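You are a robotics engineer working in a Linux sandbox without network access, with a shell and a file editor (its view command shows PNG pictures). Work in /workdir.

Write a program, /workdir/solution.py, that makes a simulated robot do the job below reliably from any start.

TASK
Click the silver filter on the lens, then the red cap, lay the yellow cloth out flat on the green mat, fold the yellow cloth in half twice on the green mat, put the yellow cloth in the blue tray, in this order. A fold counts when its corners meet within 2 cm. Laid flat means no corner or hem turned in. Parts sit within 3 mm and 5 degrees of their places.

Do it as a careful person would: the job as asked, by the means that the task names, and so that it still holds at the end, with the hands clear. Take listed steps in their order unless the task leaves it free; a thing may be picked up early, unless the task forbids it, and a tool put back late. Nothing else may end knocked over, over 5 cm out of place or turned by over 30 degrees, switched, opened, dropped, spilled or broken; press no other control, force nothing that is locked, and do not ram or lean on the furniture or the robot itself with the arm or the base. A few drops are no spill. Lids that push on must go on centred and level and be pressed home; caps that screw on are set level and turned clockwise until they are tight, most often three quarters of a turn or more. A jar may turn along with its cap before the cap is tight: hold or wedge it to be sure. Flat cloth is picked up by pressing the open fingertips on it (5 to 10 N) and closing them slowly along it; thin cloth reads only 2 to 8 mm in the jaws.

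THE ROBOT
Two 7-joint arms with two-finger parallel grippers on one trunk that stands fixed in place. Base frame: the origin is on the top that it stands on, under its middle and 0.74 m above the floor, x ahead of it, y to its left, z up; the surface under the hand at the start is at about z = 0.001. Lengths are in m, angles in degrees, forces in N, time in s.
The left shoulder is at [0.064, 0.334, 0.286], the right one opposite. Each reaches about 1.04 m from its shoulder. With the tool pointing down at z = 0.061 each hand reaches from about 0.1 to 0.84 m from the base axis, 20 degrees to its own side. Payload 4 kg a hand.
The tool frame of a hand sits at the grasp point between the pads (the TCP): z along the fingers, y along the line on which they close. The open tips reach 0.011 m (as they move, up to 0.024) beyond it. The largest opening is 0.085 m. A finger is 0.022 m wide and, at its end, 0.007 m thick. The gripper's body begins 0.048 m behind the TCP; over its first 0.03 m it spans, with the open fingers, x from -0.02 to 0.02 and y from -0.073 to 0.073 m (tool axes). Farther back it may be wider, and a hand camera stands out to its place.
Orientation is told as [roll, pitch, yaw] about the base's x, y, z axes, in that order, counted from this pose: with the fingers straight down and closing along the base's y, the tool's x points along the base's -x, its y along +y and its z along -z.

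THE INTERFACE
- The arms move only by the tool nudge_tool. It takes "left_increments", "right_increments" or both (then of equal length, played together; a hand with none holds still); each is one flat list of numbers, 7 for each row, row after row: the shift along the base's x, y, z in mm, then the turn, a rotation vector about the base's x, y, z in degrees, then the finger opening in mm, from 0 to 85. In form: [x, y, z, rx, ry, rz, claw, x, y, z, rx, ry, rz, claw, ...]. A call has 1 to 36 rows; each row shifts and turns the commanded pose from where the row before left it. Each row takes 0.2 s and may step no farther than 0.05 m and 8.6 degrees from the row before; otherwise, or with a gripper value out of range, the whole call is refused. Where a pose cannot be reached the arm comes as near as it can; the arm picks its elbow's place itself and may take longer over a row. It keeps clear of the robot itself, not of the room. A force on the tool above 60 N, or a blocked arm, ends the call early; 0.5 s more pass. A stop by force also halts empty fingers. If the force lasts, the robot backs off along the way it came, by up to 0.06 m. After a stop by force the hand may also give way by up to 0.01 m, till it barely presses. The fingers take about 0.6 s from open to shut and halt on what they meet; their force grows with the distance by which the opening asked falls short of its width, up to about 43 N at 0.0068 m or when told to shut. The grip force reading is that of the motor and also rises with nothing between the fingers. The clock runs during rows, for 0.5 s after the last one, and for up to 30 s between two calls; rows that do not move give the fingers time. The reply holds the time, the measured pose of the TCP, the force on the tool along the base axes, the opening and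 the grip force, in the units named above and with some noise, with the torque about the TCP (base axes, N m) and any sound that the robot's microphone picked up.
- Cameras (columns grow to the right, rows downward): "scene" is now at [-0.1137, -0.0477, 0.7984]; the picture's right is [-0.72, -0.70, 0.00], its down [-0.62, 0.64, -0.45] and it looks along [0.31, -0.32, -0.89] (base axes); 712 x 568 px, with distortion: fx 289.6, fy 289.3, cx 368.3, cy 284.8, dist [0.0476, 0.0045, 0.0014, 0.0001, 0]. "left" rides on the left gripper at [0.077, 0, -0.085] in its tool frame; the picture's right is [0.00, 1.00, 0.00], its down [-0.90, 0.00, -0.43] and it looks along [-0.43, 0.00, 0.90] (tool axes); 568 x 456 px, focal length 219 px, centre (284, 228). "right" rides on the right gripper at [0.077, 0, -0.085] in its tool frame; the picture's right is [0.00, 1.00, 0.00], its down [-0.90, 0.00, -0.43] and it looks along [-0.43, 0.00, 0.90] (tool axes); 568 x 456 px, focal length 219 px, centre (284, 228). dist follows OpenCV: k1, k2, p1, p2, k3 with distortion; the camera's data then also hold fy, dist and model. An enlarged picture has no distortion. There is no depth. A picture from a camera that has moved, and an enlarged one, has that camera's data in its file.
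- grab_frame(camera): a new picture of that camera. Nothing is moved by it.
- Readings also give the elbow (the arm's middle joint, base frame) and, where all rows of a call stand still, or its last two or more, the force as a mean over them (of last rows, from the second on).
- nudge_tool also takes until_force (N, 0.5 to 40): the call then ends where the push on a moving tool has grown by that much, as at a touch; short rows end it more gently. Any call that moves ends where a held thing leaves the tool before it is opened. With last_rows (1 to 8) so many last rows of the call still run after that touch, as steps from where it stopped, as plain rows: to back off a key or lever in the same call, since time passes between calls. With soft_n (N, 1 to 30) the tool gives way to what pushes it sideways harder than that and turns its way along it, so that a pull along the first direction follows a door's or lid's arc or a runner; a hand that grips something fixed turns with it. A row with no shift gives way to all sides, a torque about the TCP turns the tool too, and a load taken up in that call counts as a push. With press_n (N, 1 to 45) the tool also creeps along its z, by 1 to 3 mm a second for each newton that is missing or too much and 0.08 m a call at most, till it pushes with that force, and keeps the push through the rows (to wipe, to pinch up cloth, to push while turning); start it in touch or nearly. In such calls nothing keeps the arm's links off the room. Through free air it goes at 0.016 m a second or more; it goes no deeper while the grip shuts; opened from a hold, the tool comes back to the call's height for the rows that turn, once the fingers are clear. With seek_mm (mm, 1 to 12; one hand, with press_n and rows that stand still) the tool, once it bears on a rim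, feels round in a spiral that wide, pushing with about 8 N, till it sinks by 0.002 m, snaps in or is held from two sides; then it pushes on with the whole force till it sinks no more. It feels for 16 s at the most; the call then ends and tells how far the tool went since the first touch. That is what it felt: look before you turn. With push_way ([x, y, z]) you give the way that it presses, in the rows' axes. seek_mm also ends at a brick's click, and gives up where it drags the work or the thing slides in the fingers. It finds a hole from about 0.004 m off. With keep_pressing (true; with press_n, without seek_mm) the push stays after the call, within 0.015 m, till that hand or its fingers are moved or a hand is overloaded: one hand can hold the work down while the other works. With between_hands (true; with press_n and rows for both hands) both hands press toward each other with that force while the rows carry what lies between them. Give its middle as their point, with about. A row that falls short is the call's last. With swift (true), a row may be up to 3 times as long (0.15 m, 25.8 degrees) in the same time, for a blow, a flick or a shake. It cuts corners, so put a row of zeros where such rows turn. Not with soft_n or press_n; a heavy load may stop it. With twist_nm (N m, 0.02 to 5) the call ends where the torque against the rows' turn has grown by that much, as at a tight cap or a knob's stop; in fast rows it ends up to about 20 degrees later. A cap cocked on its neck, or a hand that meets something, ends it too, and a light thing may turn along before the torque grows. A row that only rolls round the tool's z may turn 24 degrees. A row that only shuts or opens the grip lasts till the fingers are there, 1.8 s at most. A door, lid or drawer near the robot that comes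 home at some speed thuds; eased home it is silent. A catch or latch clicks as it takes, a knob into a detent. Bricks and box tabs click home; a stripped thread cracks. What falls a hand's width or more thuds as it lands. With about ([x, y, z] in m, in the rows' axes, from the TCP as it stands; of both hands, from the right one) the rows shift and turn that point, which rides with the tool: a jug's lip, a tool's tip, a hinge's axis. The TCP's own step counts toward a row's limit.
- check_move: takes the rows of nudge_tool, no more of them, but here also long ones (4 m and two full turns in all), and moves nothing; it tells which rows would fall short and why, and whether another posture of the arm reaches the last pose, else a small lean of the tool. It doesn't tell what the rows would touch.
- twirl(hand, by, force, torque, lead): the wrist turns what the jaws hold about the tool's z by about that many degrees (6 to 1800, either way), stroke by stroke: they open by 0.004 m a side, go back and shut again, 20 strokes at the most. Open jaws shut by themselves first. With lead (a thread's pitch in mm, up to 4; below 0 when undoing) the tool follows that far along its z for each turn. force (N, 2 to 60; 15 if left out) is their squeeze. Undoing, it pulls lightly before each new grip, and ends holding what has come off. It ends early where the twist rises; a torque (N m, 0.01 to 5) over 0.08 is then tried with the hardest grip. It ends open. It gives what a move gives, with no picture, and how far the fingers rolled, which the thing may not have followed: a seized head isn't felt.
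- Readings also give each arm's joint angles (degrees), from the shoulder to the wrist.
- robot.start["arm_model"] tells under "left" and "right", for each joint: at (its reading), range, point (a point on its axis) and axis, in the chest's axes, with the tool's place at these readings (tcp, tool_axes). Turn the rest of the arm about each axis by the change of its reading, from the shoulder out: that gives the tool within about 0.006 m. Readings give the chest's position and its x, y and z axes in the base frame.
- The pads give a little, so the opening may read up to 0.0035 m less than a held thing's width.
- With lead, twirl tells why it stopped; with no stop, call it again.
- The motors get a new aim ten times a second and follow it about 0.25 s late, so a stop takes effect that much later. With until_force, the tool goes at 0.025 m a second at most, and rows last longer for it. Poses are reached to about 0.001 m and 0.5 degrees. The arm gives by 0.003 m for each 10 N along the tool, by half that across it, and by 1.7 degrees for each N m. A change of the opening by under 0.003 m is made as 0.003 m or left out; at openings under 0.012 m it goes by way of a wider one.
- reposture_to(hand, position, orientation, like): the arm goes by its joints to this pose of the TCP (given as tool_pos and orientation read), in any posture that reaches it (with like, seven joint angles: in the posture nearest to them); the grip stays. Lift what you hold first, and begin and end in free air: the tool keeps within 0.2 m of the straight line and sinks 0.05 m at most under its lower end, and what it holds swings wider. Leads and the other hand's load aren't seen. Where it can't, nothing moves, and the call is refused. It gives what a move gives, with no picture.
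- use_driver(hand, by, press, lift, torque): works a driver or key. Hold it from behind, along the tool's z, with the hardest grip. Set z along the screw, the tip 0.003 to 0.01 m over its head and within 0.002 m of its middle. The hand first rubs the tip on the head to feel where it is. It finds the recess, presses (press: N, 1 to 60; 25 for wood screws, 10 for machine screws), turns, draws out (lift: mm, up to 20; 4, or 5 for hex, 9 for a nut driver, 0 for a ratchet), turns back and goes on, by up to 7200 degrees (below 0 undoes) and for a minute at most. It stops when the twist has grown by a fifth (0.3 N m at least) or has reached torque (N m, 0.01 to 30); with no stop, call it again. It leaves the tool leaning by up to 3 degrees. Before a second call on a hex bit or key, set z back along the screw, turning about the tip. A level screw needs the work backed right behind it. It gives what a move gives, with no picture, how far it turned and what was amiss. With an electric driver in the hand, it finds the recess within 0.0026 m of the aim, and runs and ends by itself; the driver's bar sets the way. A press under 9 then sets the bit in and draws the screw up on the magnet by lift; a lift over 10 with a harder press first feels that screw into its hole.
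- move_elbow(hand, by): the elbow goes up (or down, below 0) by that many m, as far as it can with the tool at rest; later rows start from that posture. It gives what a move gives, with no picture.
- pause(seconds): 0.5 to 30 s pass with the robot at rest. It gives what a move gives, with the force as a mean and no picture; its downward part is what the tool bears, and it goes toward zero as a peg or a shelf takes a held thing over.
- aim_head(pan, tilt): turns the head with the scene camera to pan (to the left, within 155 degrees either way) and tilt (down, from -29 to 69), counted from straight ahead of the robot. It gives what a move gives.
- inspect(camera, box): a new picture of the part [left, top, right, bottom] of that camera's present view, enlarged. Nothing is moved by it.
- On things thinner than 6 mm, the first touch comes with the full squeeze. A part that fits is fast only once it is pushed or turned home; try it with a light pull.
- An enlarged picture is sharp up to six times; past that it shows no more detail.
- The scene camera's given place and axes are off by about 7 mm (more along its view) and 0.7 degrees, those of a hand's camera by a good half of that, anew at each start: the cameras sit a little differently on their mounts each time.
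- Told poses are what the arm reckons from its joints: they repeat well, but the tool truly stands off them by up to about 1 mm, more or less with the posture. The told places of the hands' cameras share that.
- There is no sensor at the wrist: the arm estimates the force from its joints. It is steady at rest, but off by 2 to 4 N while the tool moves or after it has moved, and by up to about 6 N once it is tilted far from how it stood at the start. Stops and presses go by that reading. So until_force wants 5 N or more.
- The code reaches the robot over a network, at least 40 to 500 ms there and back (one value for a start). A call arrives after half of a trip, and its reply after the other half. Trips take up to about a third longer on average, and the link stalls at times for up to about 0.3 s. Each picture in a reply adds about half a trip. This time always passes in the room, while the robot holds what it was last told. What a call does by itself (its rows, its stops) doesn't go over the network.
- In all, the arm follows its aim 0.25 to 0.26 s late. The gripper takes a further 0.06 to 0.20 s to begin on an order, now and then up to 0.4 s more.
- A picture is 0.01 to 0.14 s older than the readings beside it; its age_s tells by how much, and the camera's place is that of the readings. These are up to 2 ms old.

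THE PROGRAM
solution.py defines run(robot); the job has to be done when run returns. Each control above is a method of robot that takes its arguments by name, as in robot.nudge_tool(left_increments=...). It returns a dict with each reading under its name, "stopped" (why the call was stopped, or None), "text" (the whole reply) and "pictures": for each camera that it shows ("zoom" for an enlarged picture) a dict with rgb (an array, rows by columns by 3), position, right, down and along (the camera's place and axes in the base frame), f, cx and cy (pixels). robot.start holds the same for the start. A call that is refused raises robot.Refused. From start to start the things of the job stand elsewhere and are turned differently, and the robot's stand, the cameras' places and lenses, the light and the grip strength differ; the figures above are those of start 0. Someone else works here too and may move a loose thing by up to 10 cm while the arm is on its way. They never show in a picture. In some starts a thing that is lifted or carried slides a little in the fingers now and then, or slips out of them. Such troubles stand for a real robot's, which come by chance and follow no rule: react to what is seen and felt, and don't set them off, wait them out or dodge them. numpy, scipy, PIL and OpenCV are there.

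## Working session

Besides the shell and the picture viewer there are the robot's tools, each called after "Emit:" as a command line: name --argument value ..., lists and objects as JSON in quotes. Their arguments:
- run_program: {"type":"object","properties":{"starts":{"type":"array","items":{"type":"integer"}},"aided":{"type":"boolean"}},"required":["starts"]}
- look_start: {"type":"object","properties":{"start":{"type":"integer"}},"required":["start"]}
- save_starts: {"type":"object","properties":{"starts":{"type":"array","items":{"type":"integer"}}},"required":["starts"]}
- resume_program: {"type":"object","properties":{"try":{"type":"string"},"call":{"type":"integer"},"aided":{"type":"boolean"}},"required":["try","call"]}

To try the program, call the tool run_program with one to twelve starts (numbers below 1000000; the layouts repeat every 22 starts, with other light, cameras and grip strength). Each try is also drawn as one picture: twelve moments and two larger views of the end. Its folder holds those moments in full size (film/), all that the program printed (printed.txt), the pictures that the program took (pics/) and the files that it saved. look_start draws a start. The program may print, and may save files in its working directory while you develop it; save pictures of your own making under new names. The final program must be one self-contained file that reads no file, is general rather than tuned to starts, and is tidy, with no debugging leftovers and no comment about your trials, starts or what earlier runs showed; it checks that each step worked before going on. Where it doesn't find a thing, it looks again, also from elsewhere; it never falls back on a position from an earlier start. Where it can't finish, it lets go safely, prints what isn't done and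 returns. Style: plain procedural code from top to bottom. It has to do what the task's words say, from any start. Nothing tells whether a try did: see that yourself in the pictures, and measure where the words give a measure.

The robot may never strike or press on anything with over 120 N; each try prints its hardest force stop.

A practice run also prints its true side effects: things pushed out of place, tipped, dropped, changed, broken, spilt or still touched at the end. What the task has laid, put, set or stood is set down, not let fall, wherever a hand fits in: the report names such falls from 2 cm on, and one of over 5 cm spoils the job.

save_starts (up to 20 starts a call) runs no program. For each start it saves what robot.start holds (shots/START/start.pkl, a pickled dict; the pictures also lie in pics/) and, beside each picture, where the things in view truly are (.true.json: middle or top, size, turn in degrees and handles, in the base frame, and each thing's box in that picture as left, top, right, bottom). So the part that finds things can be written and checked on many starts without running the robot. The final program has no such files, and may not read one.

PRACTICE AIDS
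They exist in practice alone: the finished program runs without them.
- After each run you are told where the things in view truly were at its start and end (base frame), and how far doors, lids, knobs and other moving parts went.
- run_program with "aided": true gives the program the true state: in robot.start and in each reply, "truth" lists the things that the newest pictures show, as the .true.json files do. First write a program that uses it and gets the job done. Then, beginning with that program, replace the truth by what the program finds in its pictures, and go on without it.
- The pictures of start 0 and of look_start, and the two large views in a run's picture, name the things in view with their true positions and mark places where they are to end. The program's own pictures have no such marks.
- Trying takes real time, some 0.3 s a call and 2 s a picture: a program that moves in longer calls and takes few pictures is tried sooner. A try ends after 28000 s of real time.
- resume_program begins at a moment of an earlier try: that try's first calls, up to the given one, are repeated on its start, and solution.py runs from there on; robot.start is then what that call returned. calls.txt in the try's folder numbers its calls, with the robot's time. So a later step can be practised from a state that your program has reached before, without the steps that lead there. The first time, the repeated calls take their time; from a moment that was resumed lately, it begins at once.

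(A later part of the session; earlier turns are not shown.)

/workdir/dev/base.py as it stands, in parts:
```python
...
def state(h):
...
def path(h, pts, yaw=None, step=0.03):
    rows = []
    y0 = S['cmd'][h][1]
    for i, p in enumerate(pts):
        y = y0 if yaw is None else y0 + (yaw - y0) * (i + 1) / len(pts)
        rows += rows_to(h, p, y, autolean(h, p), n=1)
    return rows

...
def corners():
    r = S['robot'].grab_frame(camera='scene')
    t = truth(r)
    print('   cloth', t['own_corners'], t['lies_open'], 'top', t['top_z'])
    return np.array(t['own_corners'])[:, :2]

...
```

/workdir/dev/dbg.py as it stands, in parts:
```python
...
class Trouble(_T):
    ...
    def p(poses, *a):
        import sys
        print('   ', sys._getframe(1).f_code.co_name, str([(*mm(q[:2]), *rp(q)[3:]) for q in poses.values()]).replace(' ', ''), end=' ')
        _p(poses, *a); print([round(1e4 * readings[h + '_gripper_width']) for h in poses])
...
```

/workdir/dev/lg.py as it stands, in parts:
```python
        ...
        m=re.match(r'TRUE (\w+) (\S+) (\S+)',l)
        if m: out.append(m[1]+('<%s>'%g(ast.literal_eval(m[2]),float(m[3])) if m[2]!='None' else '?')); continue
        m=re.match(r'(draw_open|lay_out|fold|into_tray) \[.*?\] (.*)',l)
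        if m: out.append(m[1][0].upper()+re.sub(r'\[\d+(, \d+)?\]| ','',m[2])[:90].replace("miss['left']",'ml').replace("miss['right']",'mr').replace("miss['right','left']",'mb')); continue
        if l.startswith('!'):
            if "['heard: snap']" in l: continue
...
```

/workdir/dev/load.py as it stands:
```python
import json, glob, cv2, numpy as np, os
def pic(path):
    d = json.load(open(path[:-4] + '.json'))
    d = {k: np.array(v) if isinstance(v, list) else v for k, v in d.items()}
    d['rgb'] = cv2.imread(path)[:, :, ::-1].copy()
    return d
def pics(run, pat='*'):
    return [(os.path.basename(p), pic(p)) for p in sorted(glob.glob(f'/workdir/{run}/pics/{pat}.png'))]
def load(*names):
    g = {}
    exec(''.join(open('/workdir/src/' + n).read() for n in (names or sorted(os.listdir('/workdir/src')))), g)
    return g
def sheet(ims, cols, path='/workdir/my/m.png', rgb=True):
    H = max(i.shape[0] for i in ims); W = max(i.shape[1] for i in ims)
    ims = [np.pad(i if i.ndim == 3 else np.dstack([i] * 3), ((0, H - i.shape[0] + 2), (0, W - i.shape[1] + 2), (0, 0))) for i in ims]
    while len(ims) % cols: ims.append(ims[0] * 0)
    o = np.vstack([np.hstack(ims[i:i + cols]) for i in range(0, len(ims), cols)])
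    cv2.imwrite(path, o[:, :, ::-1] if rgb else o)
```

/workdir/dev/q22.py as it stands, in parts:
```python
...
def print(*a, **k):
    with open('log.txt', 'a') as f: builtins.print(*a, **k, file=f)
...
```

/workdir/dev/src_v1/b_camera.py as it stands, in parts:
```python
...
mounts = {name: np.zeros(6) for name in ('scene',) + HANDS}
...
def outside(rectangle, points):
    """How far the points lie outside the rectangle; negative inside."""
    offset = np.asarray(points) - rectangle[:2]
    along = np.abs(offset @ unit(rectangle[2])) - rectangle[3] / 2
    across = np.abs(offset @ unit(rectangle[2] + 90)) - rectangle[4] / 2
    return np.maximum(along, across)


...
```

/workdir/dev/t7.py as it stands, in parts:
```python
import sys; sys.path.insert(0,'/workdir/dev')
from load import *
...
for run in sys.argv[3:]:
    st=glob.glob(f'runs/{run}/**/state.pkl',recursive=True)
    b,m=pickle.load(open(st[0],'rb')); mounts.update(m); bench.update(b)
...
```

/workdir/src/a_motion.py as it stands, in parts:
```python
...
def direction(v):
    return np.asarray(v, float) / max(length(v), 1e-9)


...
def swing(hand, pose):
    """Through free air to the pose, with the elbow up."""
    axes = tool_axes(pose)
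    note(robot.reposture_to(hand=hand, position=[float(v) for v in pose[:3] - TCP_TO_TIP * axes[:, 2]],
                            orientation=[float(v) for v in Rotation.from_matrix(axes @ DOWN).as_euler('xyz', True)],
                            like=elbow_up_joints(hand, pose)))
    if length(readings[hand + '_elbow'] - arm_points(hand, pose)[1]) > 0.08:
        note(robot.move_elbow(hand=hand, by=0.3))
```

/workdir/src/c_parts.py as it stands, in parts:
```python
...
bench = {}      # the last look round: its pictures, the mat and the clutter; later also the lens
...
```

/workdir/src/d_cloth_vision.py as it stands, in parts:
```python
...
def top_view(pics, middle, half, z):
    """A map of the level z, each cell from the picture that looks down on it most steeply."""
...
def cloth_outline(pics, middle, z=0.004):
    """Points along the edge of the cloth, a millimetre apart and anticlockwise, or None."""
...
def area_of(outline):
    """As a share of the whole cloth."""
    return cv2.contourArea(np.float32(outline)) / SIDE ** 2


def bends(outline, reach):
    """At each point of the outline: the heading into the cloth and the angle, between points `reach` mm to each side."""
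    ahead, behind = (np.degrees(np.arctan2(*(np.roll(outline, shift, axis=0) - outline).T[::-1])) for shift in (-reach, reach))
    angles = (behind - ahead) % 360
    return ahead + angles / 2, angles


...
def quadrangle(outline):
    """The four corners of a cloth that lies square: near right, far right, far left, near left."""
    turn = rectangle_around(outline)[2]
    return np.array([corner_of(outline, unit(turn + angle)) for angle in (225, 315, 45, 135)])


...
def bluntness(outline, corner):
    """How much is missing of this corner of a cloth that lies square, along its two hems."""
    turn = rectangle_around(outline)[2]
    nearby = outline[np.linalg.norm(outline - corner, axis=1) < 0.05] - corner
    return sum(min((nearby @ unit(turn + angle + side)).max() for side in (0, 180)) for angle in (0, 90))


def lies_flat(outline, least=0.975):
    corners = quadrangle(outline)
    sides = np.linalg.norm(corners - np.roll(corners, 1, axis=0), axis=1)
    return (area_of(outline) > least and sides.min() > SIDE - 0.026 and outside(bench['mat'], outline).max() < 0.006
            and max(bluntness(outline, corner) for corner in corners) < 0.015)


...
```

Emit:
run_program --starts '[0,1,2,4,5,6,8,9,11,13,16,21]' --aided true

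```text
start 0: the program ran to its end; ended at 617 s after 205 calls; force stops 0; side effects: none; picture: runs/101_start0/film.png
truly, at the start (base frame, m): zoom lens middle [0.356, -0.072, 0.033], turned 12.0 degrees; silver filter middle [0.258, -0.094, 0.011], turned -125.0 degrees; red cap middle [0.036, -0.14, 0.008], turned 4.0 degrees; yellow cloth middle [0.236, -0.431, 0.012], its own corners [[0.076, -0.447, 0.014], [0.157, -0.63, 0.003], [0.346, -0.377, 0.003], [0.374, -0.277, 0.01]], 43% lying open; green mat top [0.228, -0.43, 0.002], turned 90.0 degrees; lens tray top [0.14, -0.83, 0.004], turned -93.0 degrees; dust blower middle [0.568, -0.37, 0.063], turned 90.0 degrees; white stock carton middle [0.558, -0.6, 0.038], turned -84.0 degrees; dusting brush middle [0.548, -0.481, 0.004], turned -65.0 degrees; white stock carton middle [0.57, -0.678, 0.038], turned -93.0 degrees; white stock carton middle [0.563, -0.24, 0.03], turned -86.0 degrees; white stock carton middle [0.558, -0.756, 0.038], turned -88.0 degrees
truly, at the end (base frame, m): zoom lens middle [0.356, -0.073, 0.033], turned 13.0 degrees; silver filter middle [0.356, -0.073, 0.067], turned -138.0 degrees; red cap middle [0.356, -0.073, 0.075], turned 53.0 degrees; yellow cloth middle [0.294, -0.364, 0.003], its own corners [[0.115, -0.55, 0.003], [0.458, -0.536, 0.003], [0.458, -0.192, 0.004], [0.118, -0.203, 0.011]], 98% lying open; green mat top [0.228, -0.43, 0.002], turned 90.0 degrees; lens tray top [0.14, -0.83, 0.004], turned -93.0 degrees; wiring chart middle [0.517, 0.315, 0.133], turned -90.0 degrees; dust blower middle [0.568, -0.37, 0.063], turned 90.0 degrees; dusting brush middle [0.548, -0.481, 0.004], turned -65.0 degrees; white stock carton middle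 [0.558, -0.6, 0.038], turned -84.0 degrees; white stock carton middle [0.563, -0.24, 0.03], turned -86.0 degrees; blue patch plug middle [0.138, 0.095, 0.008], turned -25.0 degrees; green patch plug middle [0.103, 0.12, 0.008], turned -25.0 degrees

start 1: the program ran to its end; ended at 706 s after 214 calls; force stops 0; side effects: none; picture: runs/101_start1/film.png
truly, at the start (base frame, m): zoom lens middle [0.279, -0.128, 0.033], turned 11.0 degrees; silver filter middle [0.104, -0.129, 0.011], turned -93.0 degrees; red cap middle [0.191, -0.051, 0.007], turned -89.0 degrees; yellow cloth middle [0.192, -0.42, 0.012], its own corners [[0.036, -0.458, 0.015], [0.142, -0.629, 0.003], [0.293, -0.351, 0.003], [0.306, -0.248, 0.01]], 43% lying open; green mat top [0.228, -0.43, 0.002], turned 90.0 degrees; lens tray top [0.116, -0.829, 0.004], turned -92.0 degrees; white stock carton middle [0.563, -0.24, 0.03], turned -86.0 degrees; dust blower middle [0.568, -0.37, 0.063], turned 90.0 degrees; white stock carton middle [0.558, -0.6, 0.038], turned -84.0 degrees; dusting brush middle [0.549, -0.481, 0.004], turned -65.0 degrees; wiring chart middle [0.517, 0.315, 0.133], turned -90.0 degrees; white stock carton middle [0.57, -0.678, 0.038], turned -93.0 degrees
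truly, at the end (base frame, m): zoom lens middle [0.278, -0.129, 0.033], turned 10.0 degrees; silver filter middle [0.278, -0.129, 0.067], turned -86.0 degrees; red cap middle [0.278, -0.129, 0.075], turned -119.0 degrees; yellow cloth middle [0.122, -0.827, 0.008], its own corners [[0.035, -0.917, 0.006], [0.039, -0.917, 0.01], [0.042, -0.912, 0.016], [0.035, -0.901, 0.018]], 26% lying open; green mat top [0.228, -0.43, 0.002], turned 90.0 degrees; lens tray top [0.116, -0.829, 0.004], turned -92.0 degrees; wiring chart middle [0.517, 0.315, 0.133], turned -90.0 degrees; blue tray middle [0.116, -0.829, 0.014], turned -92.0 degrees; white stock carton middle [0.558, -0.756, 0.038], turned -88.0 degrees; white stock carton middle [0.57, -0.678, 0.038], turned -93.0 degrees; blue patch plug middle [0.138, 0.095, 0.008], turned -25.0 degrees; white stock carton middle [0.558, -0.6, 0.038], turned -84.0 degrees; green patch plug middle [0.103, 0.12, 0.008], turned -25.0 degrees

start 2: the program ran to its end; ended at 628 s after 198 calls; force stops 0; side effects: none; picture: runs/101_start2/film.png
truly, at the start (base frame, m): zoom lens middle [0.224, -0.127, 0.033], turned 80.0 degrees; silver filter middle [0.352, -0.07, 0.011], turned 91.0 degrees; red cap middle [0.133, -0.03, 0.007], turned -67.0 degrees; yellow cloth middle [0.205, -0.415, 0.012], its own corners [[0.057, -0.475, 0.016], [0.184, -0.629, 0.003], [0.297, -0.334, 0.003], [0.296, -0.23, 0.011]], 43% lying open; green mat top [0.228, -0.43, 0.002], turned 90.0 degrees; lens tray top [0.195, -0.834, 0.004], turned -86.0 degrees; white stock carton middle [0.558, -0.6, 0.038], turned -84.0 degrees; white stock carton middle [0.57, -0.678, 0.038], turned -93.0 degrees; white stock carton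 middle [0.558, -0.756, 0.038], turned -88.0 degrees; dusting brush middle [0.548, -0.481, 0.004], turned -65.0 degrees; white stock carton middle [0.57, -0.834, 0.038], turned -99.0 degrees; dust blower middle [0.568, -0.37, 0.063], turned 90.0 degrees; white stock carton middle [0.563, -0.24, 0.03], turned -86.0 degrees
truly, at the end (base frame, m): zoom lens middle [0.223, -0.128, 0.033], turned 80.0 degrees; silver filter middle [0.223, -0.128, 0.067], turned 108.0 degrees; red cap middle [0.223, -0.128, 0.075], turned -98.0 degrees; yellow cloth middle [0.193, -0.832, 0.009], its own corners [[0.125, -0.931, 0.005], [0.126, -0.931, 0.01], [0.114, -0.932, 0.011], [0.114, -0.915, 0.017]], 27% lying open; green mat top [0.228, -0.43, 0.002], turned 90.0 degrees; lens tray top [0.195, -0.834, 0.004], turned -86.0 degrees; wiring chart middle [0.517, 0.315, 0.133], turned -90.0 degrees; blue tray middle [0.195, -0.834, 0.014], turned -86.0 degrees; white stock carton middle [0.558, -0.756, 0.038], turned -88.0 degrees; white stock carton middle [0.57, -0.678, 0.038], turned -93.0 degrees; blue patch plug middle [0.138, 0.095, 0.008], turned -25.0 degrees; white stock carton middle [0.558, -0.6, 0.038], turned -84.0 degrees; green patch plug middle [0.103, 0.12, 0.008], turned -25.0 degrees

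start 4: the program ran to its end; ended at 607 s after 197 calls; force stops 0; side effects: none; picture: runs/101_start4/film.png
truly, at the start (base frame, m): zoom lens middle [0.031, -0.12, 0.033], turned -42.0 degrees; silver filter middle [0.328, -0.086, 0.011], turned -64.0 degrees; red cap middle [0.101, -0.037, 0.007], turned -78.0 degrees; yellow cloth middle [0.281, -0.451, 0.012], its own corners [[0.162, -0.557, 0.015], [0.334, -0.659, 0.003], [0.341, -0.345, 0.003], [0.305, -0.246, 0.011]], 42% lying open; green mat top [0.228, -0.43, 0.002], turned 90.0 degrees; lens tray top [0.108, -0.834, 0.004], turned -89.0 degrees; white stock carton middle [0.558, -0.6, 0.038], turned -84.0 degrees; dust blower middle [0.568, -0.37, 0.063], turned 90.0 degrees; dusting brush middle [0.548, -0.481, 0.004], turned -65.0 degrees; white stock carton middle [0.57, -0.678, 0.038], turned -93.0 degrees; white stock carton middle [0.563, -0.24, 0.03], turned -86.0 degrees; white stock carton middle [0.558, -0.756, 0.038], turned -88.0 degrees; wiring chart middle [0.517, 0.315, 0.133], turned -90.0 degrees
truly, at the end (base frame, m): zoom lens middle [0.032, -0.119, 0.033], turned -42.0 degrees; silver filter middle [0.032, -0.119, 0.067], turned -4.0 degrees; red cap middle [0.032, -0.119, 0.075], turned -47.0 degrees; yellow cloth middle [0.107, -0.833, 0.009], its own corners [[0.021, -0.918, 0.006], [0.021, -0.917, 0.007], [0.017, -0.921, 0.01], [0.019, -0.907, 0.011]], 27% lying open; green mat top [0.228, -0.43, 0.002], turned 90.0 degrees; lens tray top [0.108, -0.834, 0.004], turned -89.0 degrees; wiring chart middle [0.517, 0.315, 0.133], turned -90.0 degrees; blue tray middle [0.108, -0.834, 0.014], turned -89.0 degrees; white stock carton middle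 [0.558, -0.756, 0.038], turned -88.0 degrees; white stock carton middle [0.57, -0.678, 0.038], turned -93.0 degrees; blue patch plug middle [0.138, 0.095, 0.008], turned -25.0 degrees; white stock carton middle [0.558, -0.6, 0.038], turned -84.0 degrees; green patch plug middle [0.103, 0.12, 0.008], turned -25.0 degrees

start 5: the program ran to its end; ended at 626 s after 202 calls; force stops 0; side effects: none; picture: runs/101_start5/film.png
truly, at the start (base frame, m): zoom lens middle [0.299, -0.083, 0.033], turned -56.0 degrees; silver filter middle [0.148, -0.071, 0.011], turned -176.0 degrees; red cap middle [0.052, -0.103, 0.007], turned 61.0 degrees; yellow cloth middle [0.249, -0.392, 0.012], its own corners [[0.138, -0.507, 0.015], [0.318, -0.596, 0.003], [0.3, -0.281, 0.003], [0.255, -0.186, 0.01]], 42% lying open; green mat top [0.228, -0.43, 0.002], turned 90.0 degrees; lens tray top [0.142, -0.843, 0.004], turned -88.0 degrees; white stock carton middle [0.558, -0.6, 0.038], turned -84.0 degrees; dusting brush middle [0.549, -0.481, 0.004], turned -65.0 degrees; white stock carton middle [0.57, -0.678, 0.038], turned -93.0 degrees; dust blower middle [0.568, -0.37, 0.063], turned 90.0 degrees; white stock carton middle [0.558, -0.756, 0.038], turned -88.0 degrees; white stock carton middle [0.563, -0.24, 0.03], turned -86.0 degrees; white stock carton middle [0.57, -0.834, 0.038], turned -99.0 degrees; wiring chart middle [0.517, 0.315, 0.133], turned -90.0 degrees
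truly, at the end (base frame, m): zoom lens middle [0.299, -0.083, 0.033], turned -55.0 degrees; silver filter middle [0.299, -0.083, 0.067], turned 161.0 degrees; red cap middle [0.299, -0.083, 0.075], turned 93.0 degrees; yellow cloth middle [0.386, -0.338, 0.006], its own corners [[0.284, -0.508, 0.007], [0.307, -0.515, 0.005], [0.311, -0.173, 0.008], [0.308, -0.171, 0.009]], 50% lying open; green mat top [0.228, -0.43, 0.002], turned 90.0 degrees; wiring chart middle [0.517, 0.315, 0.133], turned -90.0 degrees; dust blower middle [0.568, -0.37, 0.063], turned 90.0 degrees; dusting brush middle [0.549, -0.481, 0.004], turned -65.0 degrees; white stock carton middle [0.558, -0.6, 0.038], turned -84.0 degrees; white stock carton middle [0.563, -0.24, 0.03], turned -86.0 degrees; blue patch plug middle [0.138, 0.095, 0.008], turned -25.0 degrees; green patch plug middle [0.103, 0.12, 0.008], turned -25.0 degrees

start 6: the program ran to its end; ended at 615 s after 198 calls; force stops 0; side effects: none; picture: runs/101_start6/film.png
truly, at the start (base frame, m): zoom lens middle [0.15, -0.025, 0.033], turned -154.0 degrees; silver filter middle [0.165, -0.125, 0.011], turned -53.0 degrees; red cap middle [0.01, -0.111, 0.007], turned 166.0 degrees; yellow cloth middle [0.193, -0.4, 0.012], its own corners [[0.049, -0.47, 0.015], [0.188, -0.614, 0.003], [0.277, -0.311, 0.003], [0.269, -0.208, 0.011]], 43% lying open; green mat top [0.228, -0.43, 0.002], turned 90.0 degrees; lens tray top [0.104, -0.839, 0.004], turned -91.0 degrees; white stock carton middle [0.558, -0.6, 0.038], turned -84.0 degrees; dusting brush middle [0.549, -0.481, 0.004], turned -65.0 degrees; white stock carton middle [0.57, -0.678, 0.038], turned -93.0 degrees; dust blower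 middle [0.568, -0.37, 0.063], turned 90.0 degrees; white stock carton middle [0.558, -0.756, 0.038], turned -88.0 degrees; white stock carton middle [0.563, -0.24, 0.03], turned -86.0 degrees; white stock carton middle [0.57, -0.834, 0.038], turned -99.0 degrees
truly, at the end (base frame, m): zoom lens middle [0.15, -0.025, 0.033], turned -154.0 degrees; silver filter middle [0.15, -0.025, 0.067], turned -55.0 degrees; red cap middle [0.15, -0.025, 0.075], turned -178.0 degrees; yellow cloth middle [0.101, -0.834, 0.01], its own corners [[0.015, -0.918, 0.014], [0.021, -0.923, 0.016], [0.044, -0.917, 0.008], [0.016, -0.903, 0.021]], 25% lying open; green mat top [0.228, -0.43, 0.002], turned 90.0 degrees; lens tray top [0.104, -0.839, 0.004], turned -91.0 degrees; wiring chart middle [0.517, 0.315, 0.133], turned -90.0 degrees; blue tray middle [0.104, -0.839, 0.014], turned -91.0 degrees; white stock carton middle [0.558, -0.756, 0.038], turned -88.0 degrees; blue patch plug middle [0.138, 0.095, 0.008], turned -25.0 degrees; white stock carton middle [0.57, -0.678, 0.038], turned -93.0 degrees; white stock carton middle [0.558, -0.6, 0.038], turned -84.0 degrees; green patch plug middle [0.103, 0.12, 0.008], turned -25.0 degrees

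start 8: the program ran to its end; ended at 583 s after 198 calls; force stops 0; side effects: none; picture: runs/101_start8/film.png
truly, at the start (base frame, m): zoom lens middle [0.32, -0.108, 0.033], turned 14.0 degrees; silver filter middle [0.175, -0.077, 0.011], turned -94.0 degrees; red cap middle [0.033, -0.103, 0.007], turned -178.0 degrees; yellow cloth middle [0.241, -0.431, 0.012], its own corners [[0.087, -0.478, 0.015], [0.202, -0.643, 0.003], [0.339, -0.359, 0.003], [0.346, -0.254, 0.01]], 43% lying open; green mat top [0.228, -0.43, 0.002], turned 90.0 degrees; lens tray top [0.244, -0.833, 0.004], turned -88.0 degrees; dust blower middle [0.568, -0.37, 0.063], turned 90.0 degrees; dusting brush middle [0.549, -0.481, 0.004], turned -65.0 degrees; white stock carton middle [0.558, -0.6, 0.038], turned -84.0 degrees; white stock carton middle [0.563, -0.24, 0.03], turned -86.0 degrees; white stock carton middle [0.57, -0.678, 0.038], turned -93.0 degrees
truly, at the end (base frame, m): zoom lens middle [0.32, -0.108, 0.033], turned 14.0 degrees; silver filter middle [0.32, -0.108, 0.067], turned -127.0 degrees; red cap middle [0.32, -0.108, 0.075], turned -150.0 degrees; yellow cloth middle [0.245, -0.829, 0.009], its own corners [[0.16, -0.925, 0.006], [0.165, -0.921, 0.014], [0.173, -0.921, 0.015], [0.159, -0.898, 0.016]], 26% lying open; green mat top [0.228, -0.43, 0.002], turned 90.0 degrees; lens tray top [0.244, -0.833, 0.004], turned -88.0 degrees; wiring chart middle [0.517, 0.315, 0.133], turned -90.0 degrees; blue tray middle [0.244, -0.833, 0.014], turned -88.0 degrees; white stock carton middle [0.558, -0.756, 0.038], turned -88.0 degrees; white stock carton middle [0.57, -0.678, 0.038], turned -93.0 degrees; blue patch plug middle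 [0.138, 0.095, 0.008], turned -25.0 degrees; white stock carton middle [0.558, -0.6, 0.038], turned -84.0 degrees; green patch plug middle [0.103, 0.12, 0.008], turned -25.0 degrees

start 9: the program ran to its end; ended at 702 s after 209 calls; force stops 0; side effects: none; picture: runs/101_start9/film.png
truly, at the start (base frame, m): zoom lens middle [0.22, -0.1, 0.033], turned -141.0 degrees; silver filter middle [0.315, -0.089, 0.011], turned 118.0 degrees; red cap middle [0.056, -0.096, 0.007], turned 95.0 degrees; yellow cloth middle [0.198, -0.467, 0.012], its own corners [[0.061, -0.549, 0.015], [0.211, -0.681, 0.003], [0.276, -0.372, 0.003], [0.259, -0.27, 0.011]], 43% lying open; green mat top [0.228, -0.43, 0.002], turned 90.0 degrees; lens tray top [0.137, -0.838, 0.004], turned -89.0 degrees; white stock carton middle [0.558, -0.6, 0.038], turned -84.0 degrees; white stock carton middle [0.57, -0.678, 0.038], turned -93.0 degrees; dusting brush middle [0.548, -0.481, 0.004], turned -65.0 degrees; dust blower middle [0.568, -0.37, 0.063], turned 90.0 degrees; white stock carton middle [0.558, -0.756, 0.038], turned -88.0 degrees; white stock carton middle [0.563, -0.24, 0.03], turned -86.0 degrees; white stock carton middle [0.57, -0.834, 0.038], turned -99.0 degrees; wiring chart middle [0.517, 0.315, 0.133], turned -90.0 degrees
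truly, at the end (base frame, m): zoom lens middle [0.219, -0.101, 0.033], turned -142.0 degrees; silver filter middle [0.219, -0.101, 0.067], turned 133.0 degrees; red cap middle [0.219, -0.101, 0.075], turned 110.0 degrees; yellow cloth middle [0.299, -0.366, 0.004], its own corners [[0.117, -0.549, 0.005], [0.466, -0.536, 0.006], [0.466, -0.192, 0.005], [0.119, -0.21, 0.006]], 98% lying open; green mat top [0.228, -0.43, 0.002], turned 90.0 degrees; lens tray top [0.137, -0.838, 0.004], turned -89.0 degrees; wiring chart middle [0.517, 0.315, 0.133], turned -90.0 degrees; dust blower middle [0.568, -0.37, 0.063], turned 90.0 degrees; dusting brush middle [0.548, -0.481, 0.004], turned -65.0 degrees; white stock carton middle [0.558, -0.6, 0.038], turned -84.0 degrees; white stock carton middle [0.563, -0.24, 0.03], turned -86.0 degrees; blue patch plug middle [0.138, 0.095, 0.008], turned -25.0 degrees; green patch plug middle [0.103, 0.12, 0.008], turned -25.0 degrees

start 11: the program ran to its end; ended at 579 s after 195 calls; force stops 0; side effects: none; picture: runs/101_start11/film.png
truly, at the start (base frame, m): zoom lens middle [0.29, -0.135, 0.033], turned 160.0 degrees; silver filter middle [0.143, -0.12, 0.011], turned -12.0 degrees; red cap middle [0.167, 0.017, 0.007], turned 60.0 degrees; yellow cloth middle [0.202, -0.45, 0.012], its own corners [[0.063, -0.529, 0.015], [0.211, -0.664, 0.003], [0.282, -0.356, 0.003], [0.266, -0.253, 0.011]], 43% lying open; green mat top [0.228, -0.43, 0.002], turned 90.0 degrees; lens tray top [0.16, -0.837, 0.004], turned -90.0 degrees; white stock carton middle [0.558, -0.6, 0.038], turned -84.0 degrees; white stock carton middle [0.57, -0.678, 0.038], turned -93.0 degrees; dusting brush middle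 [0.548, -0.481, 0.004], turned -65.0 degrees; dust blower middle [0.568, -0.37, 0.063], turned 90.0 degrees; white stock carton middle [0.558, -0.756, 0.038], turned -88.0 degrees; white stock carton middle [0.563, -0.24, 0.03], turned -86.0 degrees; white stock carton middle [0.57, -0.834, 0.038], turned -99.0 degrees
truly, at the end (base frame, m): zoom lens middle [0.289, -0.136, 0.033], turned 160.0 degrees; silver filter middle [0.289, -0.136, 0.067], turned -36.0 degrees; red cap middle [0.289, -0.136, 0.075], turned 27.0 degrees; yellow cloth middle [0.159, -0.819, 0.009], its own corners [[0.085, -0.924, 0.011], [0.078, -0.92, 0.017], [0.087, -0.915, 0.017], [0.203, -0.765, 0.02]], 26% lying open; green mat top [0.228, -0.43, 0.002], turned 90.0 degrees; lens tray top [0.16, -0.837, 0.004], turned -90.0 degrees; wiring chart middle [0.517, 0.315, 0.133], turned -90.0 degrees; blue tray middle [0.16, -0.837, 0.014], turned -90.0 degrees; white stock carton middle [0.558, -0.756, 0.038], turned -88.0 degrees; blue patch plug middle [0.138, 0.095, 0.008], turned -25.0 degrees; white stock carton middle [0.57, -0.678, 0.038], turned -93.0 degrees; white stock carton middle [0.558, -0.6, 0.038], turned -84.0 degrees; green patch plug middle [0.103, 0.12, 0.008], turned -25.0 degrees

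start 13: the program ran to its end; ended at 644 s after 229 calls; force stops 0; side effects: none; picture: runs/101_start13/film.png
truly, at the start (base frame, m): zoom lens middle [0.218, -0.102, 0.033], turned -106.0 degrees; silver filter middle [0.383, -0.082, 0.011], turned 40.0 degrees; red cap middle [0.118, -0.02, 0.007], turned -52.0 degrees; yellow cloth middle [0.237, -0.42, 0.012], its own corners [[0.108, -0.515, 0.015], [0.271, -0.631, 0.003], [0.306, -0.319, 0.003], [0.278, -0.217, 0.011]], 43% lying open; green mat top [0.228, -0.43, 0.002], turned 90.0 degrees; lens tray top [0.142, -0.832, 0.004], turned -95.0 degrees; white stock carton middle [0.558, -0.6, 0.038], turned -84.0 degrees; white stock carton middle [0.57, -0.678, 0.038], turned -93.0 degrees; dusting brush middle [0.549, -0.481, 0.004], turned -65.0 degrees; white stock carton middle [0.558, -0.756, 0.038], turned -88.0 degrees; dust blower middle [0.568, -0.37, 0.063], turned 90.0 degrees; white stock carton middle [0.563, -0.24, 0.03], turned -86.0 degrees; white stock carton middle [0.57, -0.834, 0.038], turned -99.0 degrees
truly, at the end (base frame, m): zoom lens middle [0.218, -0.103, 0.033], turned -106.0 degrees; silver filter middle [0.218, -0.103, 0.067], turned 71.0 degrees; red cap middle [0.218, -0.103, 0.075], turned -81.0 degrees; yellow cloth middle [0.137, -0.834, 0.01], its own corners [[0.053, -0.923, 0.01], [0.05, -0.92, 0.011], [0.051, -0.915, 0.017], [0.045, -0.897, 0.011]], 25% lying open; green mat top [0.228, -0.43, 0.002], turned 90.0 degrees; lens tray top [0.142, -0.832, 0.004], turned -95.0 degrees; wiring chart middle [0.517, 0.315, 0.133], turned -90.0 degrees; blue tray middle [0.142, -0.832, 0.014], turned -95.0 degrees; white stock carton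 middle [0.558, -0.756, 0.038], turned -88.0 degrees; blue patch plug middle [0.138, 0.095, 0.008], turned -25.0 degrees; white stock carton middle [0.57, -0.678, 0.038], turned -93.0 degrees; white stock carton middle [0.558, -0.6, 0.038], turned -84.0 degrees; green patch plug middle [0.103, 0.12, 0.008], turned -25.0 degrees

start 16: the program ran to its end; ended at 733 s after 234 calls; force stops 0; side effects: none; picture: runs/101_start16/film.png
truly, at the start (base frame, m): zoom lens middle [0.327, -0.115, 0.033], turned -40.0 degrees; silver filter middle [0.238, -0.057, 0.011], turned 100.0 degrees; red cap middle [0.063, -0.083, 0.007], turned -76.0 degrees; yellow cloth middle [0.205, -0.458, 0.012], its own corners [[0.061, -0.527, 0.015], [0.198, -0.673, 0.003], [0.292, -0.371, 0.003], [0.284, -0.267, 0.01]], 43% lying open; green mat top [0.228, -0.43, 0.002], turned 90.0 degrees; lens tray top [0.14, -0.829, 0.004], turned -87.0 degrees; dust blower middle [0.568, -0.37, 0.063], turned 90.0 degrees; white stock carton middle [0.558, -0.6, 0.038], turned -84.0 degrees; dusting brush middle [0.549, -0.481, 0.004], turned -65.0 degrees; white stock carton middle [0.57, -0.678, 0.038], turned -93.0 degrees; white stock carton middle [0.563, -0.24, 0.03], turned -86.0 degrees; white stock carton middle [0.558, -0.756, 0.038], turned -88.0 degrees
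truly, at the end (base frame, m): zoom lens middle [0.326, -0.116, 0.033], turned -38.0 degrees; silver filter middle [0.326, -0.116, 0.067], turned 83.0 degrees; red cap middle [0.326, -0.116, 0.075], turned -41.0 degrees; yellow cloth middle [0.212, -0.373, 0.011], its own corners [[0.196, -0.218, 0.017], [0.379, -0.357, 0.009], [0.195, -0.529, 0.011], [0.262, -0.322, 0.006]], 42% lying open; green mat top [0.228, -0.43, 0.002], turned 90.0 degrees; wiring chart middle [0.517, 0.315, 0.133], turned -90.0 degrees; dust blower middle [0.568, -0.37, 0.063], turned 90.0 degrees; dusting brush middle [0.549, -0.481, 0.004], turned -65.0 degrees; white stock carton middle [0.558, -0.6, 0.038], turned -84.0 degrees; white stock carton middle [0.563, -0.24, 0.03], turned -86.0 degrees; blue patch plug middle [0.138, 0.095, 0.008], turned -25.0 degrees; green patch plug middle [0.103, 0.12, 0.008], turned -25.0 degrees

start 21: the program ran to its end; ended at 414 s after 146 calls; force stops 0; side effects: none; picture: runs/101_start21/film.png
truly, at the start (base frame, m): zoom lens middle [0.221, -0.414, 0.033], turned -91.0 degrees; silver filter middle [0.351, -0.466, 0.011], turned 24.0 degrees; red cap middle [0.262, -0.517, 0.007], turned 67.0 degrees; yellow cloth middle [0.142, -0.064, 0.012], its own corners [[0.24, 0.064, 0.015], [0.051, 0.131, 0.003], [0.105, -0.181, 0.003], [0.16, -0.269, 0.011]], 43% lying open; green mat top [0.172, -0.07, 0.002], turned -90.0 degrees; lens tray top [0.306, 0.344, 0.004], turned 88.0 degrees; red patch plug middle [0.402, -0.585, 0.008], turned 155.0 degrees; white patch plug middle [0.367, -0.63, 0.008], turned 155.0 degrees; yellow patch plug middle [0.332, -0.575, 0.008], turned 155.0 degrees; green patch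 plug middle [0.297, -0.62, 0.008], turned 155.0 degrees; blue patch plug middle [0.262, -0.595, 0.008], turned 155.0 degrees
truly, at the end (base frame, m): zoom lens middle [0.222, -0.41, 0.033], turned -91.0 degrees; silver filter middle [0.222, -0.41, 0.067], turned 21.0 degrees; red cap middle [0.198, -0.486, 0.007], turned 62.0 degrees; yellow cloth middle [0.142, -0.064, 0.012], its own corners [[0.24, 0.064, 0.015], [0.051, 0.131, 0.003], [0.105, -0.181, 0.003], [0.16, -0.269, 0.011]], 43% lying open; green mat top [0.172, -0.07, 0.002], turned -90.0 degrees; lens tray top [0.306, 0.344, 0.004], turned 88.0 degrees; blue patch plug middle [0.262, -0.595, 0.008], turned 155.0 degrees; yellow patch plug middle [0.332, -0.575, 0.008], turned 155.0 degrees; green patch plug middle [0.297, -0.62, 0.008], turned 155.0 degrees; white patch plug middle [0.367, -0.63, 0.008], turned 155.0 degrees; red patch plug middle [0.402, -0.585, 0.008], turned 155.0 degrees; blue tray middle [0.306, 0.344, 0.014], turned 88.0 degrees
```

```bash
cd /workdir; sed -i "s/        if l.startswith('!'):/        if l.startswith('HANDS'): continue\n        if l.startswith('!'):/; s/        if m: out.append(m\[1\]+('<%s>'/        if m and m[1] in ('landed','released'): continue\n        if m: out.append(m[1]+('<%s>'/" dev/lg.py; python3 dev/lg.py 101; cat > dev/fs.py <<'P'
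import sys,glob,re,ast,numpy as np
# per fold: corners relative to the right hand's landing place: (ahead, aside, z)
for R in sorted(glob.glob('/workdir/runs/%s_*'%sys.argv[1]),key=lambda r:int(r.split('start')[1])):
    L=[l.strip() for l in open(R+'/log.txt')]
    for i,l in enumerate(L):
        if not l.startswith('HANDS'): continue
        hr,hl,er,el,way=map(np.array,ast.literal_eval(l.split()[1])); way=way/1000
        second=abs(way[1])>0.7
        if second!=(sys.argv[2]=='2'): continue
        h,e=(hr,er) if hr[0]<hl[0] or not second else (hl,el)
        side=np.array([-way[1],way[0]]); side*=np.sign(side@(hr+hl-2*h))
        st=[]
        for m in L[i-1:]:
            q=re.match(r'TRUE (\w+) (\[\S+)',m) or re.search(r'(see_cloth).*,(\[\[.*\]\])\)\)',m)
            if q: st.append((q[1],np.array(ast.literal_eval(q[2]))))
            if 'see_cloth' in m: break
        ref=st[0][1]; order=np.argsort(ref[:,2])
        o=ref[order[0],:2] if second else e
        print(R.split('start')[1].ljust(2),'hand %d seen %d,%d'%((h-o)@way,(e-o)@way,(e-o)@side),end=' ')
        for n,C in st:
            idx=range(4) if second else [k for k in range(4) if np.linalg.norm(ref[k,:2]-e)<120]
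            print('|',n[0],' '.join('%d,%d,%d'%((C[k,:2]-o)@way,(C[k,:2]-o)@side,C[k,2]) for k in idx),end=' ')
        print()
P
python3 dev/fs.py 101 2;python3 dev/fs.py 101 1
```

```text
0| f#32 c#48 #57:0.44 D #83:0.87 L #105:1.02 D #127:0.89 L #148:1.03 Dmrmr #182:0.89 L :1.03 {LIMIT} end<>
1| f#32 c#48 #56:0.43 D #78:0.84 L #99:1.01 F !{3 (left ): held thing left tool} {TROUBLE 352 the cloth has slipped from the fingers } #117:1.01 F #158:0.52<12/17> F #199:0.26<23/24> I {704 lies_in_tray True} end<16/20>
2| f#32 c#47 #55:0.43 D #79:0.85 L #101:1.02 F #142:0.53<7/11> F #183:0.27<15/17> I {626 lies_in_tray True} end<20/22>
4| f#32 c#47 #55:0.42 D #77:0.75 L #100:0.99 F #141:0.52<2/10> F #182:0.26<25/26> I {605 lies_in_tray True} end<14/14>
5| f#32 c#48 #57:0.44 D !{4 (right ): held thing left tool} {TROUBLE 176 the cloth has slipped from the fingers } #76:0.42 D #98:0.64 D #120:0.82 L #142:1.03 F #183:0.53<24/24> F !{3 (left ): held thing left tool} {TROUBLE 590 the cloth has slipped from the fingers } :0.52<24/24> {LIMIT} end<24/24>
6| f#32 c#48 #57:0.42 D #79:0.80 L #101:1.00 F #142:0.52<3/9> F #183:0.25<35/36> I {614 lies_in_tray True} end<31/33>
8| f#32 c#48 #57:0.43 D #79:0.83 L #101:1.02 F #142:0.52<11/15> F #183:0.26<29/31> I {582 lies_in_tray True} end<27/28>
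9| f#32 c#48 #59:0.43 Dmr !{3 (right ): held thing left tool} {TROUBLE 204 the cloth has slipped from the fingers } #83:0.42 Dmr #109:0.64 Dml #135:0.83 L #158:0.99 D #184:0.85 L :0.99 {LIMIT} end<>
11| f#32 c#47 #55:0.42 D #77:0.84 L #98:1.00 F #139:0.52<3/9> F !{14 (right ): held thing left tool} #180:0.26<200/200> I {577 lies_in_tray True} end<199/199>
13| !{heard: thud', ' 12 (right ): held thing left tool} {TROUBLE 83 the filter has slipped or the lens has moved } f#60 c#75 #83:0.42 D #109:0.82 L #132:1.00 F #173:0.52<6/11> F #214:0.27<35/37> I {643 lies_in_tray True} end<27/27>
16| f#32 c#48 #59:0.43 D #81:0.79 L #103:1.02 F #144:0.53<6/11> F #185:0.30<276/276> Dmr #211:0.32<286/286> D :0.42 {LIMIT} end<>
21| f#32 {TROUBLE 100 the fingers missed the cap } {TROUBLE 183 the fingers missed the cap } {TROUBLE 256 the fingers missed the cap } {TROUBLE 334 the fingers missed the cap } {TROUBLE 412 the fingers missed the cap } {Stopped, as the fingers missed the cap. Not done: click the cap on; lay the cloth flat; fold the clo} end<>
1  hand -42 seen 0,2 | l 0,0,3 -1,9,15 -53,5,21 -61,5,13 | r 0,0,3 -1,8,12 -13,3,20 -25,0,25 | s 0,0,3 0,7,9 -9,3,12 -20,-4,15 
2  hand -31 seen 12,2 | l 0,0,11 1,-1,14 -50,2,25 -46,7,15 | r 0,0,10 1,-1,12 -4,-3,23 -15,2,25 | s 0,-1,8 1,-1,10 0,-4,14 -13,0,18 
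4  hand -38 seen 4,3 | l 0,0,5 -4,0,17 -61,10,27 -52,16,17 | r 0,0,5 -3,-3,7 5,1,10 -26,6,24 | s 0,0,5 -3,-3,7 5,0,10 -19,-4,19 
6  hand -38 seen 5,0 | l 0,0,12 -4,1,13 -48,29,36 -48,6,27 | r 0,-1,12 -5,0,13 -4,21,8 -24,-3,18 | s -2,-1,12 -6,0,13 -8,22,6 -29,-6,17 
8  hand -42 seen 0,0 | l 0,0,3 -8,4,14 -54,14,25 -53,10,24 | r 0,0,3 -7,1,9 -3,10,18 -26,3,22 | s 0,0,3 -7,2,9 0,10,14 -28,0,18 
11 hand -44 seen 0,0 | l 0,0,4 -5,1,14 -56,29,29 -145,145,26 | r 0,0,3 -5,1,14 -14,21,9 -146,144,24 | s 0,0,4 -4,0,11 -15,2,13 -143,139,20 
13 hand -40 seen 2,0 | l 0,0,3 -5,-5,13 -51,-2,23 -71,17,24 | r 0,0,3 -4,-6,10 -11,-3,20 -32,-3,27 | s 0,1,3 -3,-5,9 -6,-4,12 -32,-9,16 
16 hand 170 seen 215,-175 | l 215,-175,3 209,-176,13 160,-147,29 0,0,1 | r 215,-175,3 209,-176,13 204,-146,9 0,1,1 | s 216,-176,3 211,-176,13 212,-148,7 7,4,1 
1  hand -29 seen 0,0 | l 2,0,4 -45,7,12 | r 3,0,4 -14,3,24 | s 5,0,3 -7,0,16 
2  hand -30 seen 0,0 | l -10,8,19 -51,15,8 | r -10,8,19 -12,2,23 | s 0,5,11 1,0,14 
4  hand -29 seen 0,0 | l 0,0,7 -39,6,14 | r -1,0,5 -8,3,21 | s -4,-1,5 -4,0,15 
5  hand -30 seen 0,0 | l -26,0,16 -3,1,5 | r 4,3,19 -4,0,4 | s 17,4,7 -6,-1,5 
6  hand -30 seen 0,0 | l -11,4,17 -42,10,16 | r -9,4,16 -16,8,24 | s -8,0,12 -8,0,14 
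8  hand -30 seen 0,0 | l 0,1,3 -40,10,14 | r 1,1,3 -11,9,22 | s 0,-1,3 -4,5,16 
11 hand -30 seen 0,0 | l 2,0,3 -39,3,13 | r 2,0,3 -7,1,20 | s 0,-4,4 -2,-2,13 
13 hand -30 seen 0,0 | l 0,0,3 -39,4,15 | r 0,0,3 -2,2,18 | s -1,-2,3 2,0,14 
16 hand -30 seen 0,0 | l 0,1,3 -37,7,14 | r 0,1,3 -6,5,19 | s 0,-1,3 0,3,13 
```

```bash
cd /workdir && for s in 1 2 4 6 8 11 13 16; do grep -E "^ *fold " runs/101_start$s/log.txt | tail -1 | cut -c1-110; grep -E "see_cloth.*a0.5[0-9]" runs/101_start$s/log.txt | head -1|cut -c20-; done; python3 dev/t10.py 101 6 0.9
```

```text
    fold [(353,-241,358,6,0),(459,-238,178,0,0)] [51, 31]
8 (a0.529,[177,362,176,354],(0.51,[[293,-566,3],[305,-566,16],[315,-212,12],[308,-212,3]]))
    fold [(332,-246,363,6,0),(441,-233,183,0,0)] [60, 41]
2 (a0.537,[174,363,180,358],(0.51,[[307,-570,11],[306,-575,14],[285,-221,12],[291,-217,3]]))
    fold [(340,-235,361,6,0),(445,-226,181,0,0)] [32, 83]
1 (a0.522,[171,358,175,356],(0.51,[[301,-561,5],[301,-560,15],[294,-204,12],[295,-206,3]]))
    fold [(343,-228,361,6,0),(448,-221,181,0,0)] [35, 75]
2 (a0.520,[169,357,175,356],(0.51,[[309,-551,12],[309,-550,14],[300,-195,12],[297,-197,3]]))
    fold [(343,-223,361,6,0),(450,-217,181,0,0)] [35, 49]
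2 (a0.527,[173,360,178,358],(0.51,[[307,-554,3],[311,-547,16],[308,-192,8],[298,-197,3]]))
    fold [(348,-245,361,6,0),(454,-240,181,0,0)] [27, 65]
9 (a0.527,[174,357,176,356],(0.52,[[306,-571,4],[309,-569,13],[301,-215,10],[303,-217,3]]))
    fold [(344,-225,361,6,0),(451,-219,181,0,0)] [40, 60]
3 (a0.525,[175,356,176,353],(0.52,[[307,-546,3],[303,-545,14],[299,-192,10],[295,-197,3]]))
    fold [(348,-228,360,6,0),(453,-222,180,0,0)] [27, 105]
4 (a0.534,[172,362,175,352],(0.51,[[306,-551,3],[306,-547,13],[307,-197,12],[302,-201,3]]))
```

View /workdir/my/m.png

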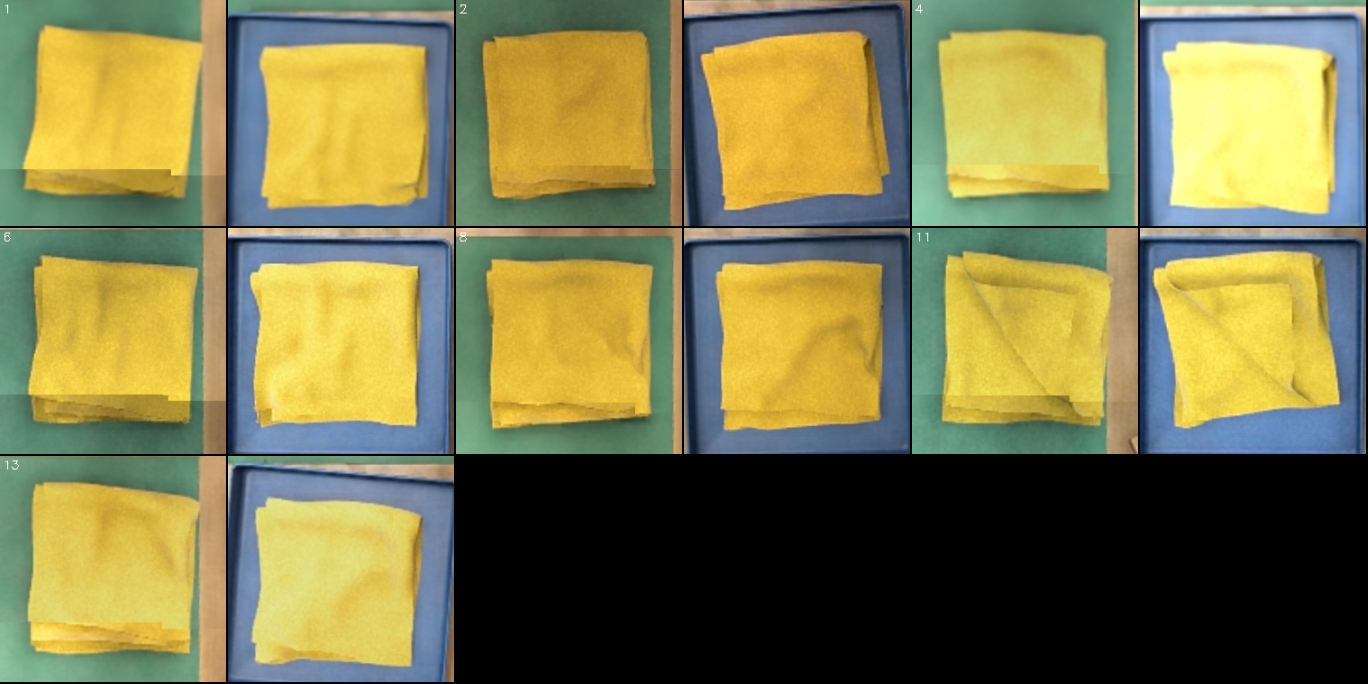

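```bash
cd /workdir && cat > dev/t11.py <<'P'
import sys; sys.path.insert(0,'/workdir/dev')
from load import *
import pickle
g=load(); globals().update(g)
ims=[]
for run in sys.argv[3:]:
    b,m=pickle.load(open(glob.glob(f'runs/{run}/**/state.pkl',recursive=True)[0],'rb')); mounts.update(m); bench.update(b)
    P=[dict(p,name=n[4:-4]) for n,p in pics('runs/'+run) if n[4:-4] in ('right','left') and not n.startswith('000')]
    P=[p for p in P if p['position'][2]>0.3 and abs(p['position'][0]-0.3)<0.02]
    for a,c in zip(P,P[1:]):
        if abs(a['position'][1]-b['lane']-0.125)<0.02 and abs(c['position'][1]-b['lane']+0.095)<0.02:
            O=cloth_outline([a,c],(0.3,b['lane']))
            if O is None or area_of(O)<0.95: continue
            Q=quadrangle(O)
            print(run,'%.3f'%area_of(O),np.int32(1000*np.linalg.norm(Q-np.roll(Q,1,0),axis=1)),'out %.4f'%outside(b['mat'],O).max(),[round(1000*bluntness(O,q)) for q in Q],lies_flat(O,0.965))
            v=top_view([a,c],O.mean(0),0.22,0.004)[1].astype(np.uint8)[::-1].copy()
            v=cv2.resize(v,None,fx=float(sys.argv[2]),fy=float(sys.argv[2]),interpolation=cv2.INTER_AREA)
            cv2.putText(v,run[:3]+' '+run[9:],(3,14),0,0.45,(255,255,255)); ims.append(v)
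sheet(ims,int(sys.argv[1]))
P
python3 dev/t11.py 5 0.6 101_start0 101_start9; cat runs/101_start21/log.txt | cut -c1-200; ls runs/101_start21/pics | grep zoom.png | tr '\n' ' '
```

```text
101_start0 1.027 [348 348 350 341] out -0.0083 [4, 5, 19, 7] False
101_start0 1.035 [348 349 352 340] out -0.0110 [9, 3, 15, 7] False
101_start0 1.030 [350 345 348 345] out -0.0123 [4, 5, 17, 12] False
101_start9 0.994 [338 345 332 351] out -0.0136 [10, 10, 21, 10] False
101_start9 0.998 [339 347 347 347] out -0.0109 [3, 4, 13, 14] True
   ! 83.7 ['heard: snap']
  86 click_on filter #32
  TROUBLE 100 the fingers missed the cap [([0.263,-0.516,0.002,135,-6,6],0.068,0.0),([0.33,0.28,0.33,90,0,0],0.0853,0.1)]
  TROUBLE 183 the fingers missed the cap [([0.195,-0.492,0.026,-15,-8,2],0.068,0.0),([0.331,0.28,0.33,90,0,0],0.0853,0.2)]
  TROUBLE 256 the fingers missed the cap [([0.195,-0.492,0.024,165,-7,2],0.068,0.0),([0.33,0.28,0.33,90,0,0],0.0853,0.1)]
  TROUBLE 334 the fingers missed the cap [([0.195,-0.491,0.026,165,-8,2],0.068,0.1),([0.33,0.28,0.33,90,0,0],0.0853,0.1)]
  TROUBLE 412 the fingers missed the cap [([0.195,-0.493,0.015,150,-7,4],0.0675,0.1),([0.331,0.28,0.33,90,0,0],0.0853,0.1)]
Stopped, as the fingers missed the cap. Not done: click the cap on; lay the cloth flat; fold the cloth twice; put the cloth in the tray.
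  TRUE end [[240,64,15],[51,131,3],[105,-181,3],[160,-269,11]] 0.43
027_zoom.png 033_zoom.png 034_zoom.png 041_zoom.png 046_zoom.png 079_zoom.png 109_zoom.png 138_zoom.png 167_zoom.png 
```

View /workdir/my/m.png

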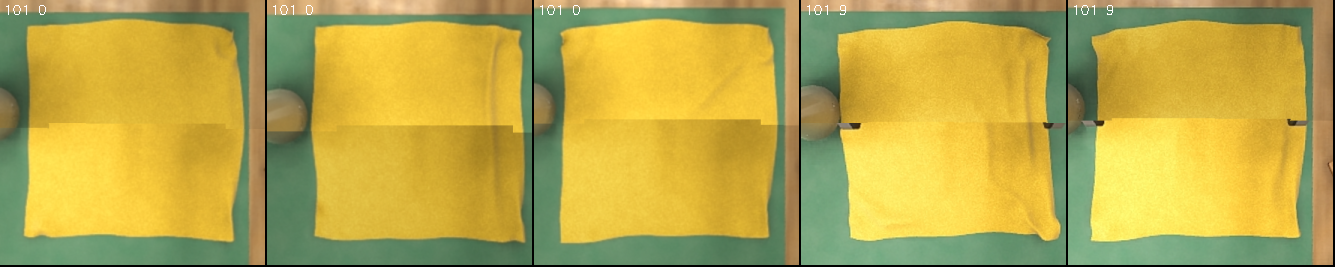

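```bash
cd /workdir && cat > dev/t12.py <<'P'
import sys; sys.path.insert(0,'/workdir/dev')
from load import *
import pickle
g=load(); globals().update(g)
out=[]
for run in sorted(glob.glob('runs/08[0-3]*')+glob.glob('runs/07[5-9]*')+glob.glob('runs/101*')):
    st=glob.glob(f'{run}/**/state.pkl',recursive=True)
    if not st: continue
    b,m=pickle.load(open(st[0],'rb')); mounts.update(m); bench.update(b)
    if 'tray' not in b or 'lane' not in b: continue
    F=[f for f in sorted(glob.glob(run+'/pics/*.json')) if f[-9:] in ('ight.json','left.json')]
    J=[(f,json.load(open(f))['position']) for f in F]
    J=[(f,p) for f,p in J if p[2]>0.3 and abs(p[0]-0.3)<0.02]
    for (f,p),(h,q) in zip(J,J[1:]):
        if abs(p[1]-b['lane']-0.125)<0.02 and abs(q[1]-b['lane']+0.095)<0.02:
            a,c=[dict(pic(x[:-5]+'.png'),name=x.split('_')[-1][:-5]) for x in (f,h)]
            O=cloth_outline([a,c],(0.3,b['lane']))
            if O is None or area_of(O)<0.94: continue
            for k,cq in enumerate(quadrangle(O)):
                near=np.linalg.norm(O-cq,axis=1)<0.012
                v=top_view([a,c],cq-0.015*direction(cq-O.mean(0)),0.04,0.004)[1].astype(np.uint8)[::-1].copy()
                out.append((bends(O,14)[1][near].min(),1000*bluntness(O,cq),area_of(O),run[5:8]+'_'+run[14:],v))
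pickle.dump(out,open('my/corners.pkl','wb'))
out.sort(key=lambda o:-o[0]); print(len(out),[int(o[0]) for o in out[::6]])
ims=[]
for o in out[:39]:
    v=cv2.resize(o[4],None,fx=1.25,fy=1.25); cv2.putText(v,'%d b%d %.2f'%o[:3],(1,10),0,0.33,(255,255,255)); cv2.putText(v,o[3],(1,96),0,0.33,(0,0,0)); ims.append(v)
sheet(ims,13)
P
python3 dev/t12.py
```

```text
148 [139, 126, 120, 116, 112, 111, 108, 107, 107, 107, 107, 104, 103, 103, 103, 102, 102, 100, 99, 98, 96, 95, 94, 94, 89]
```

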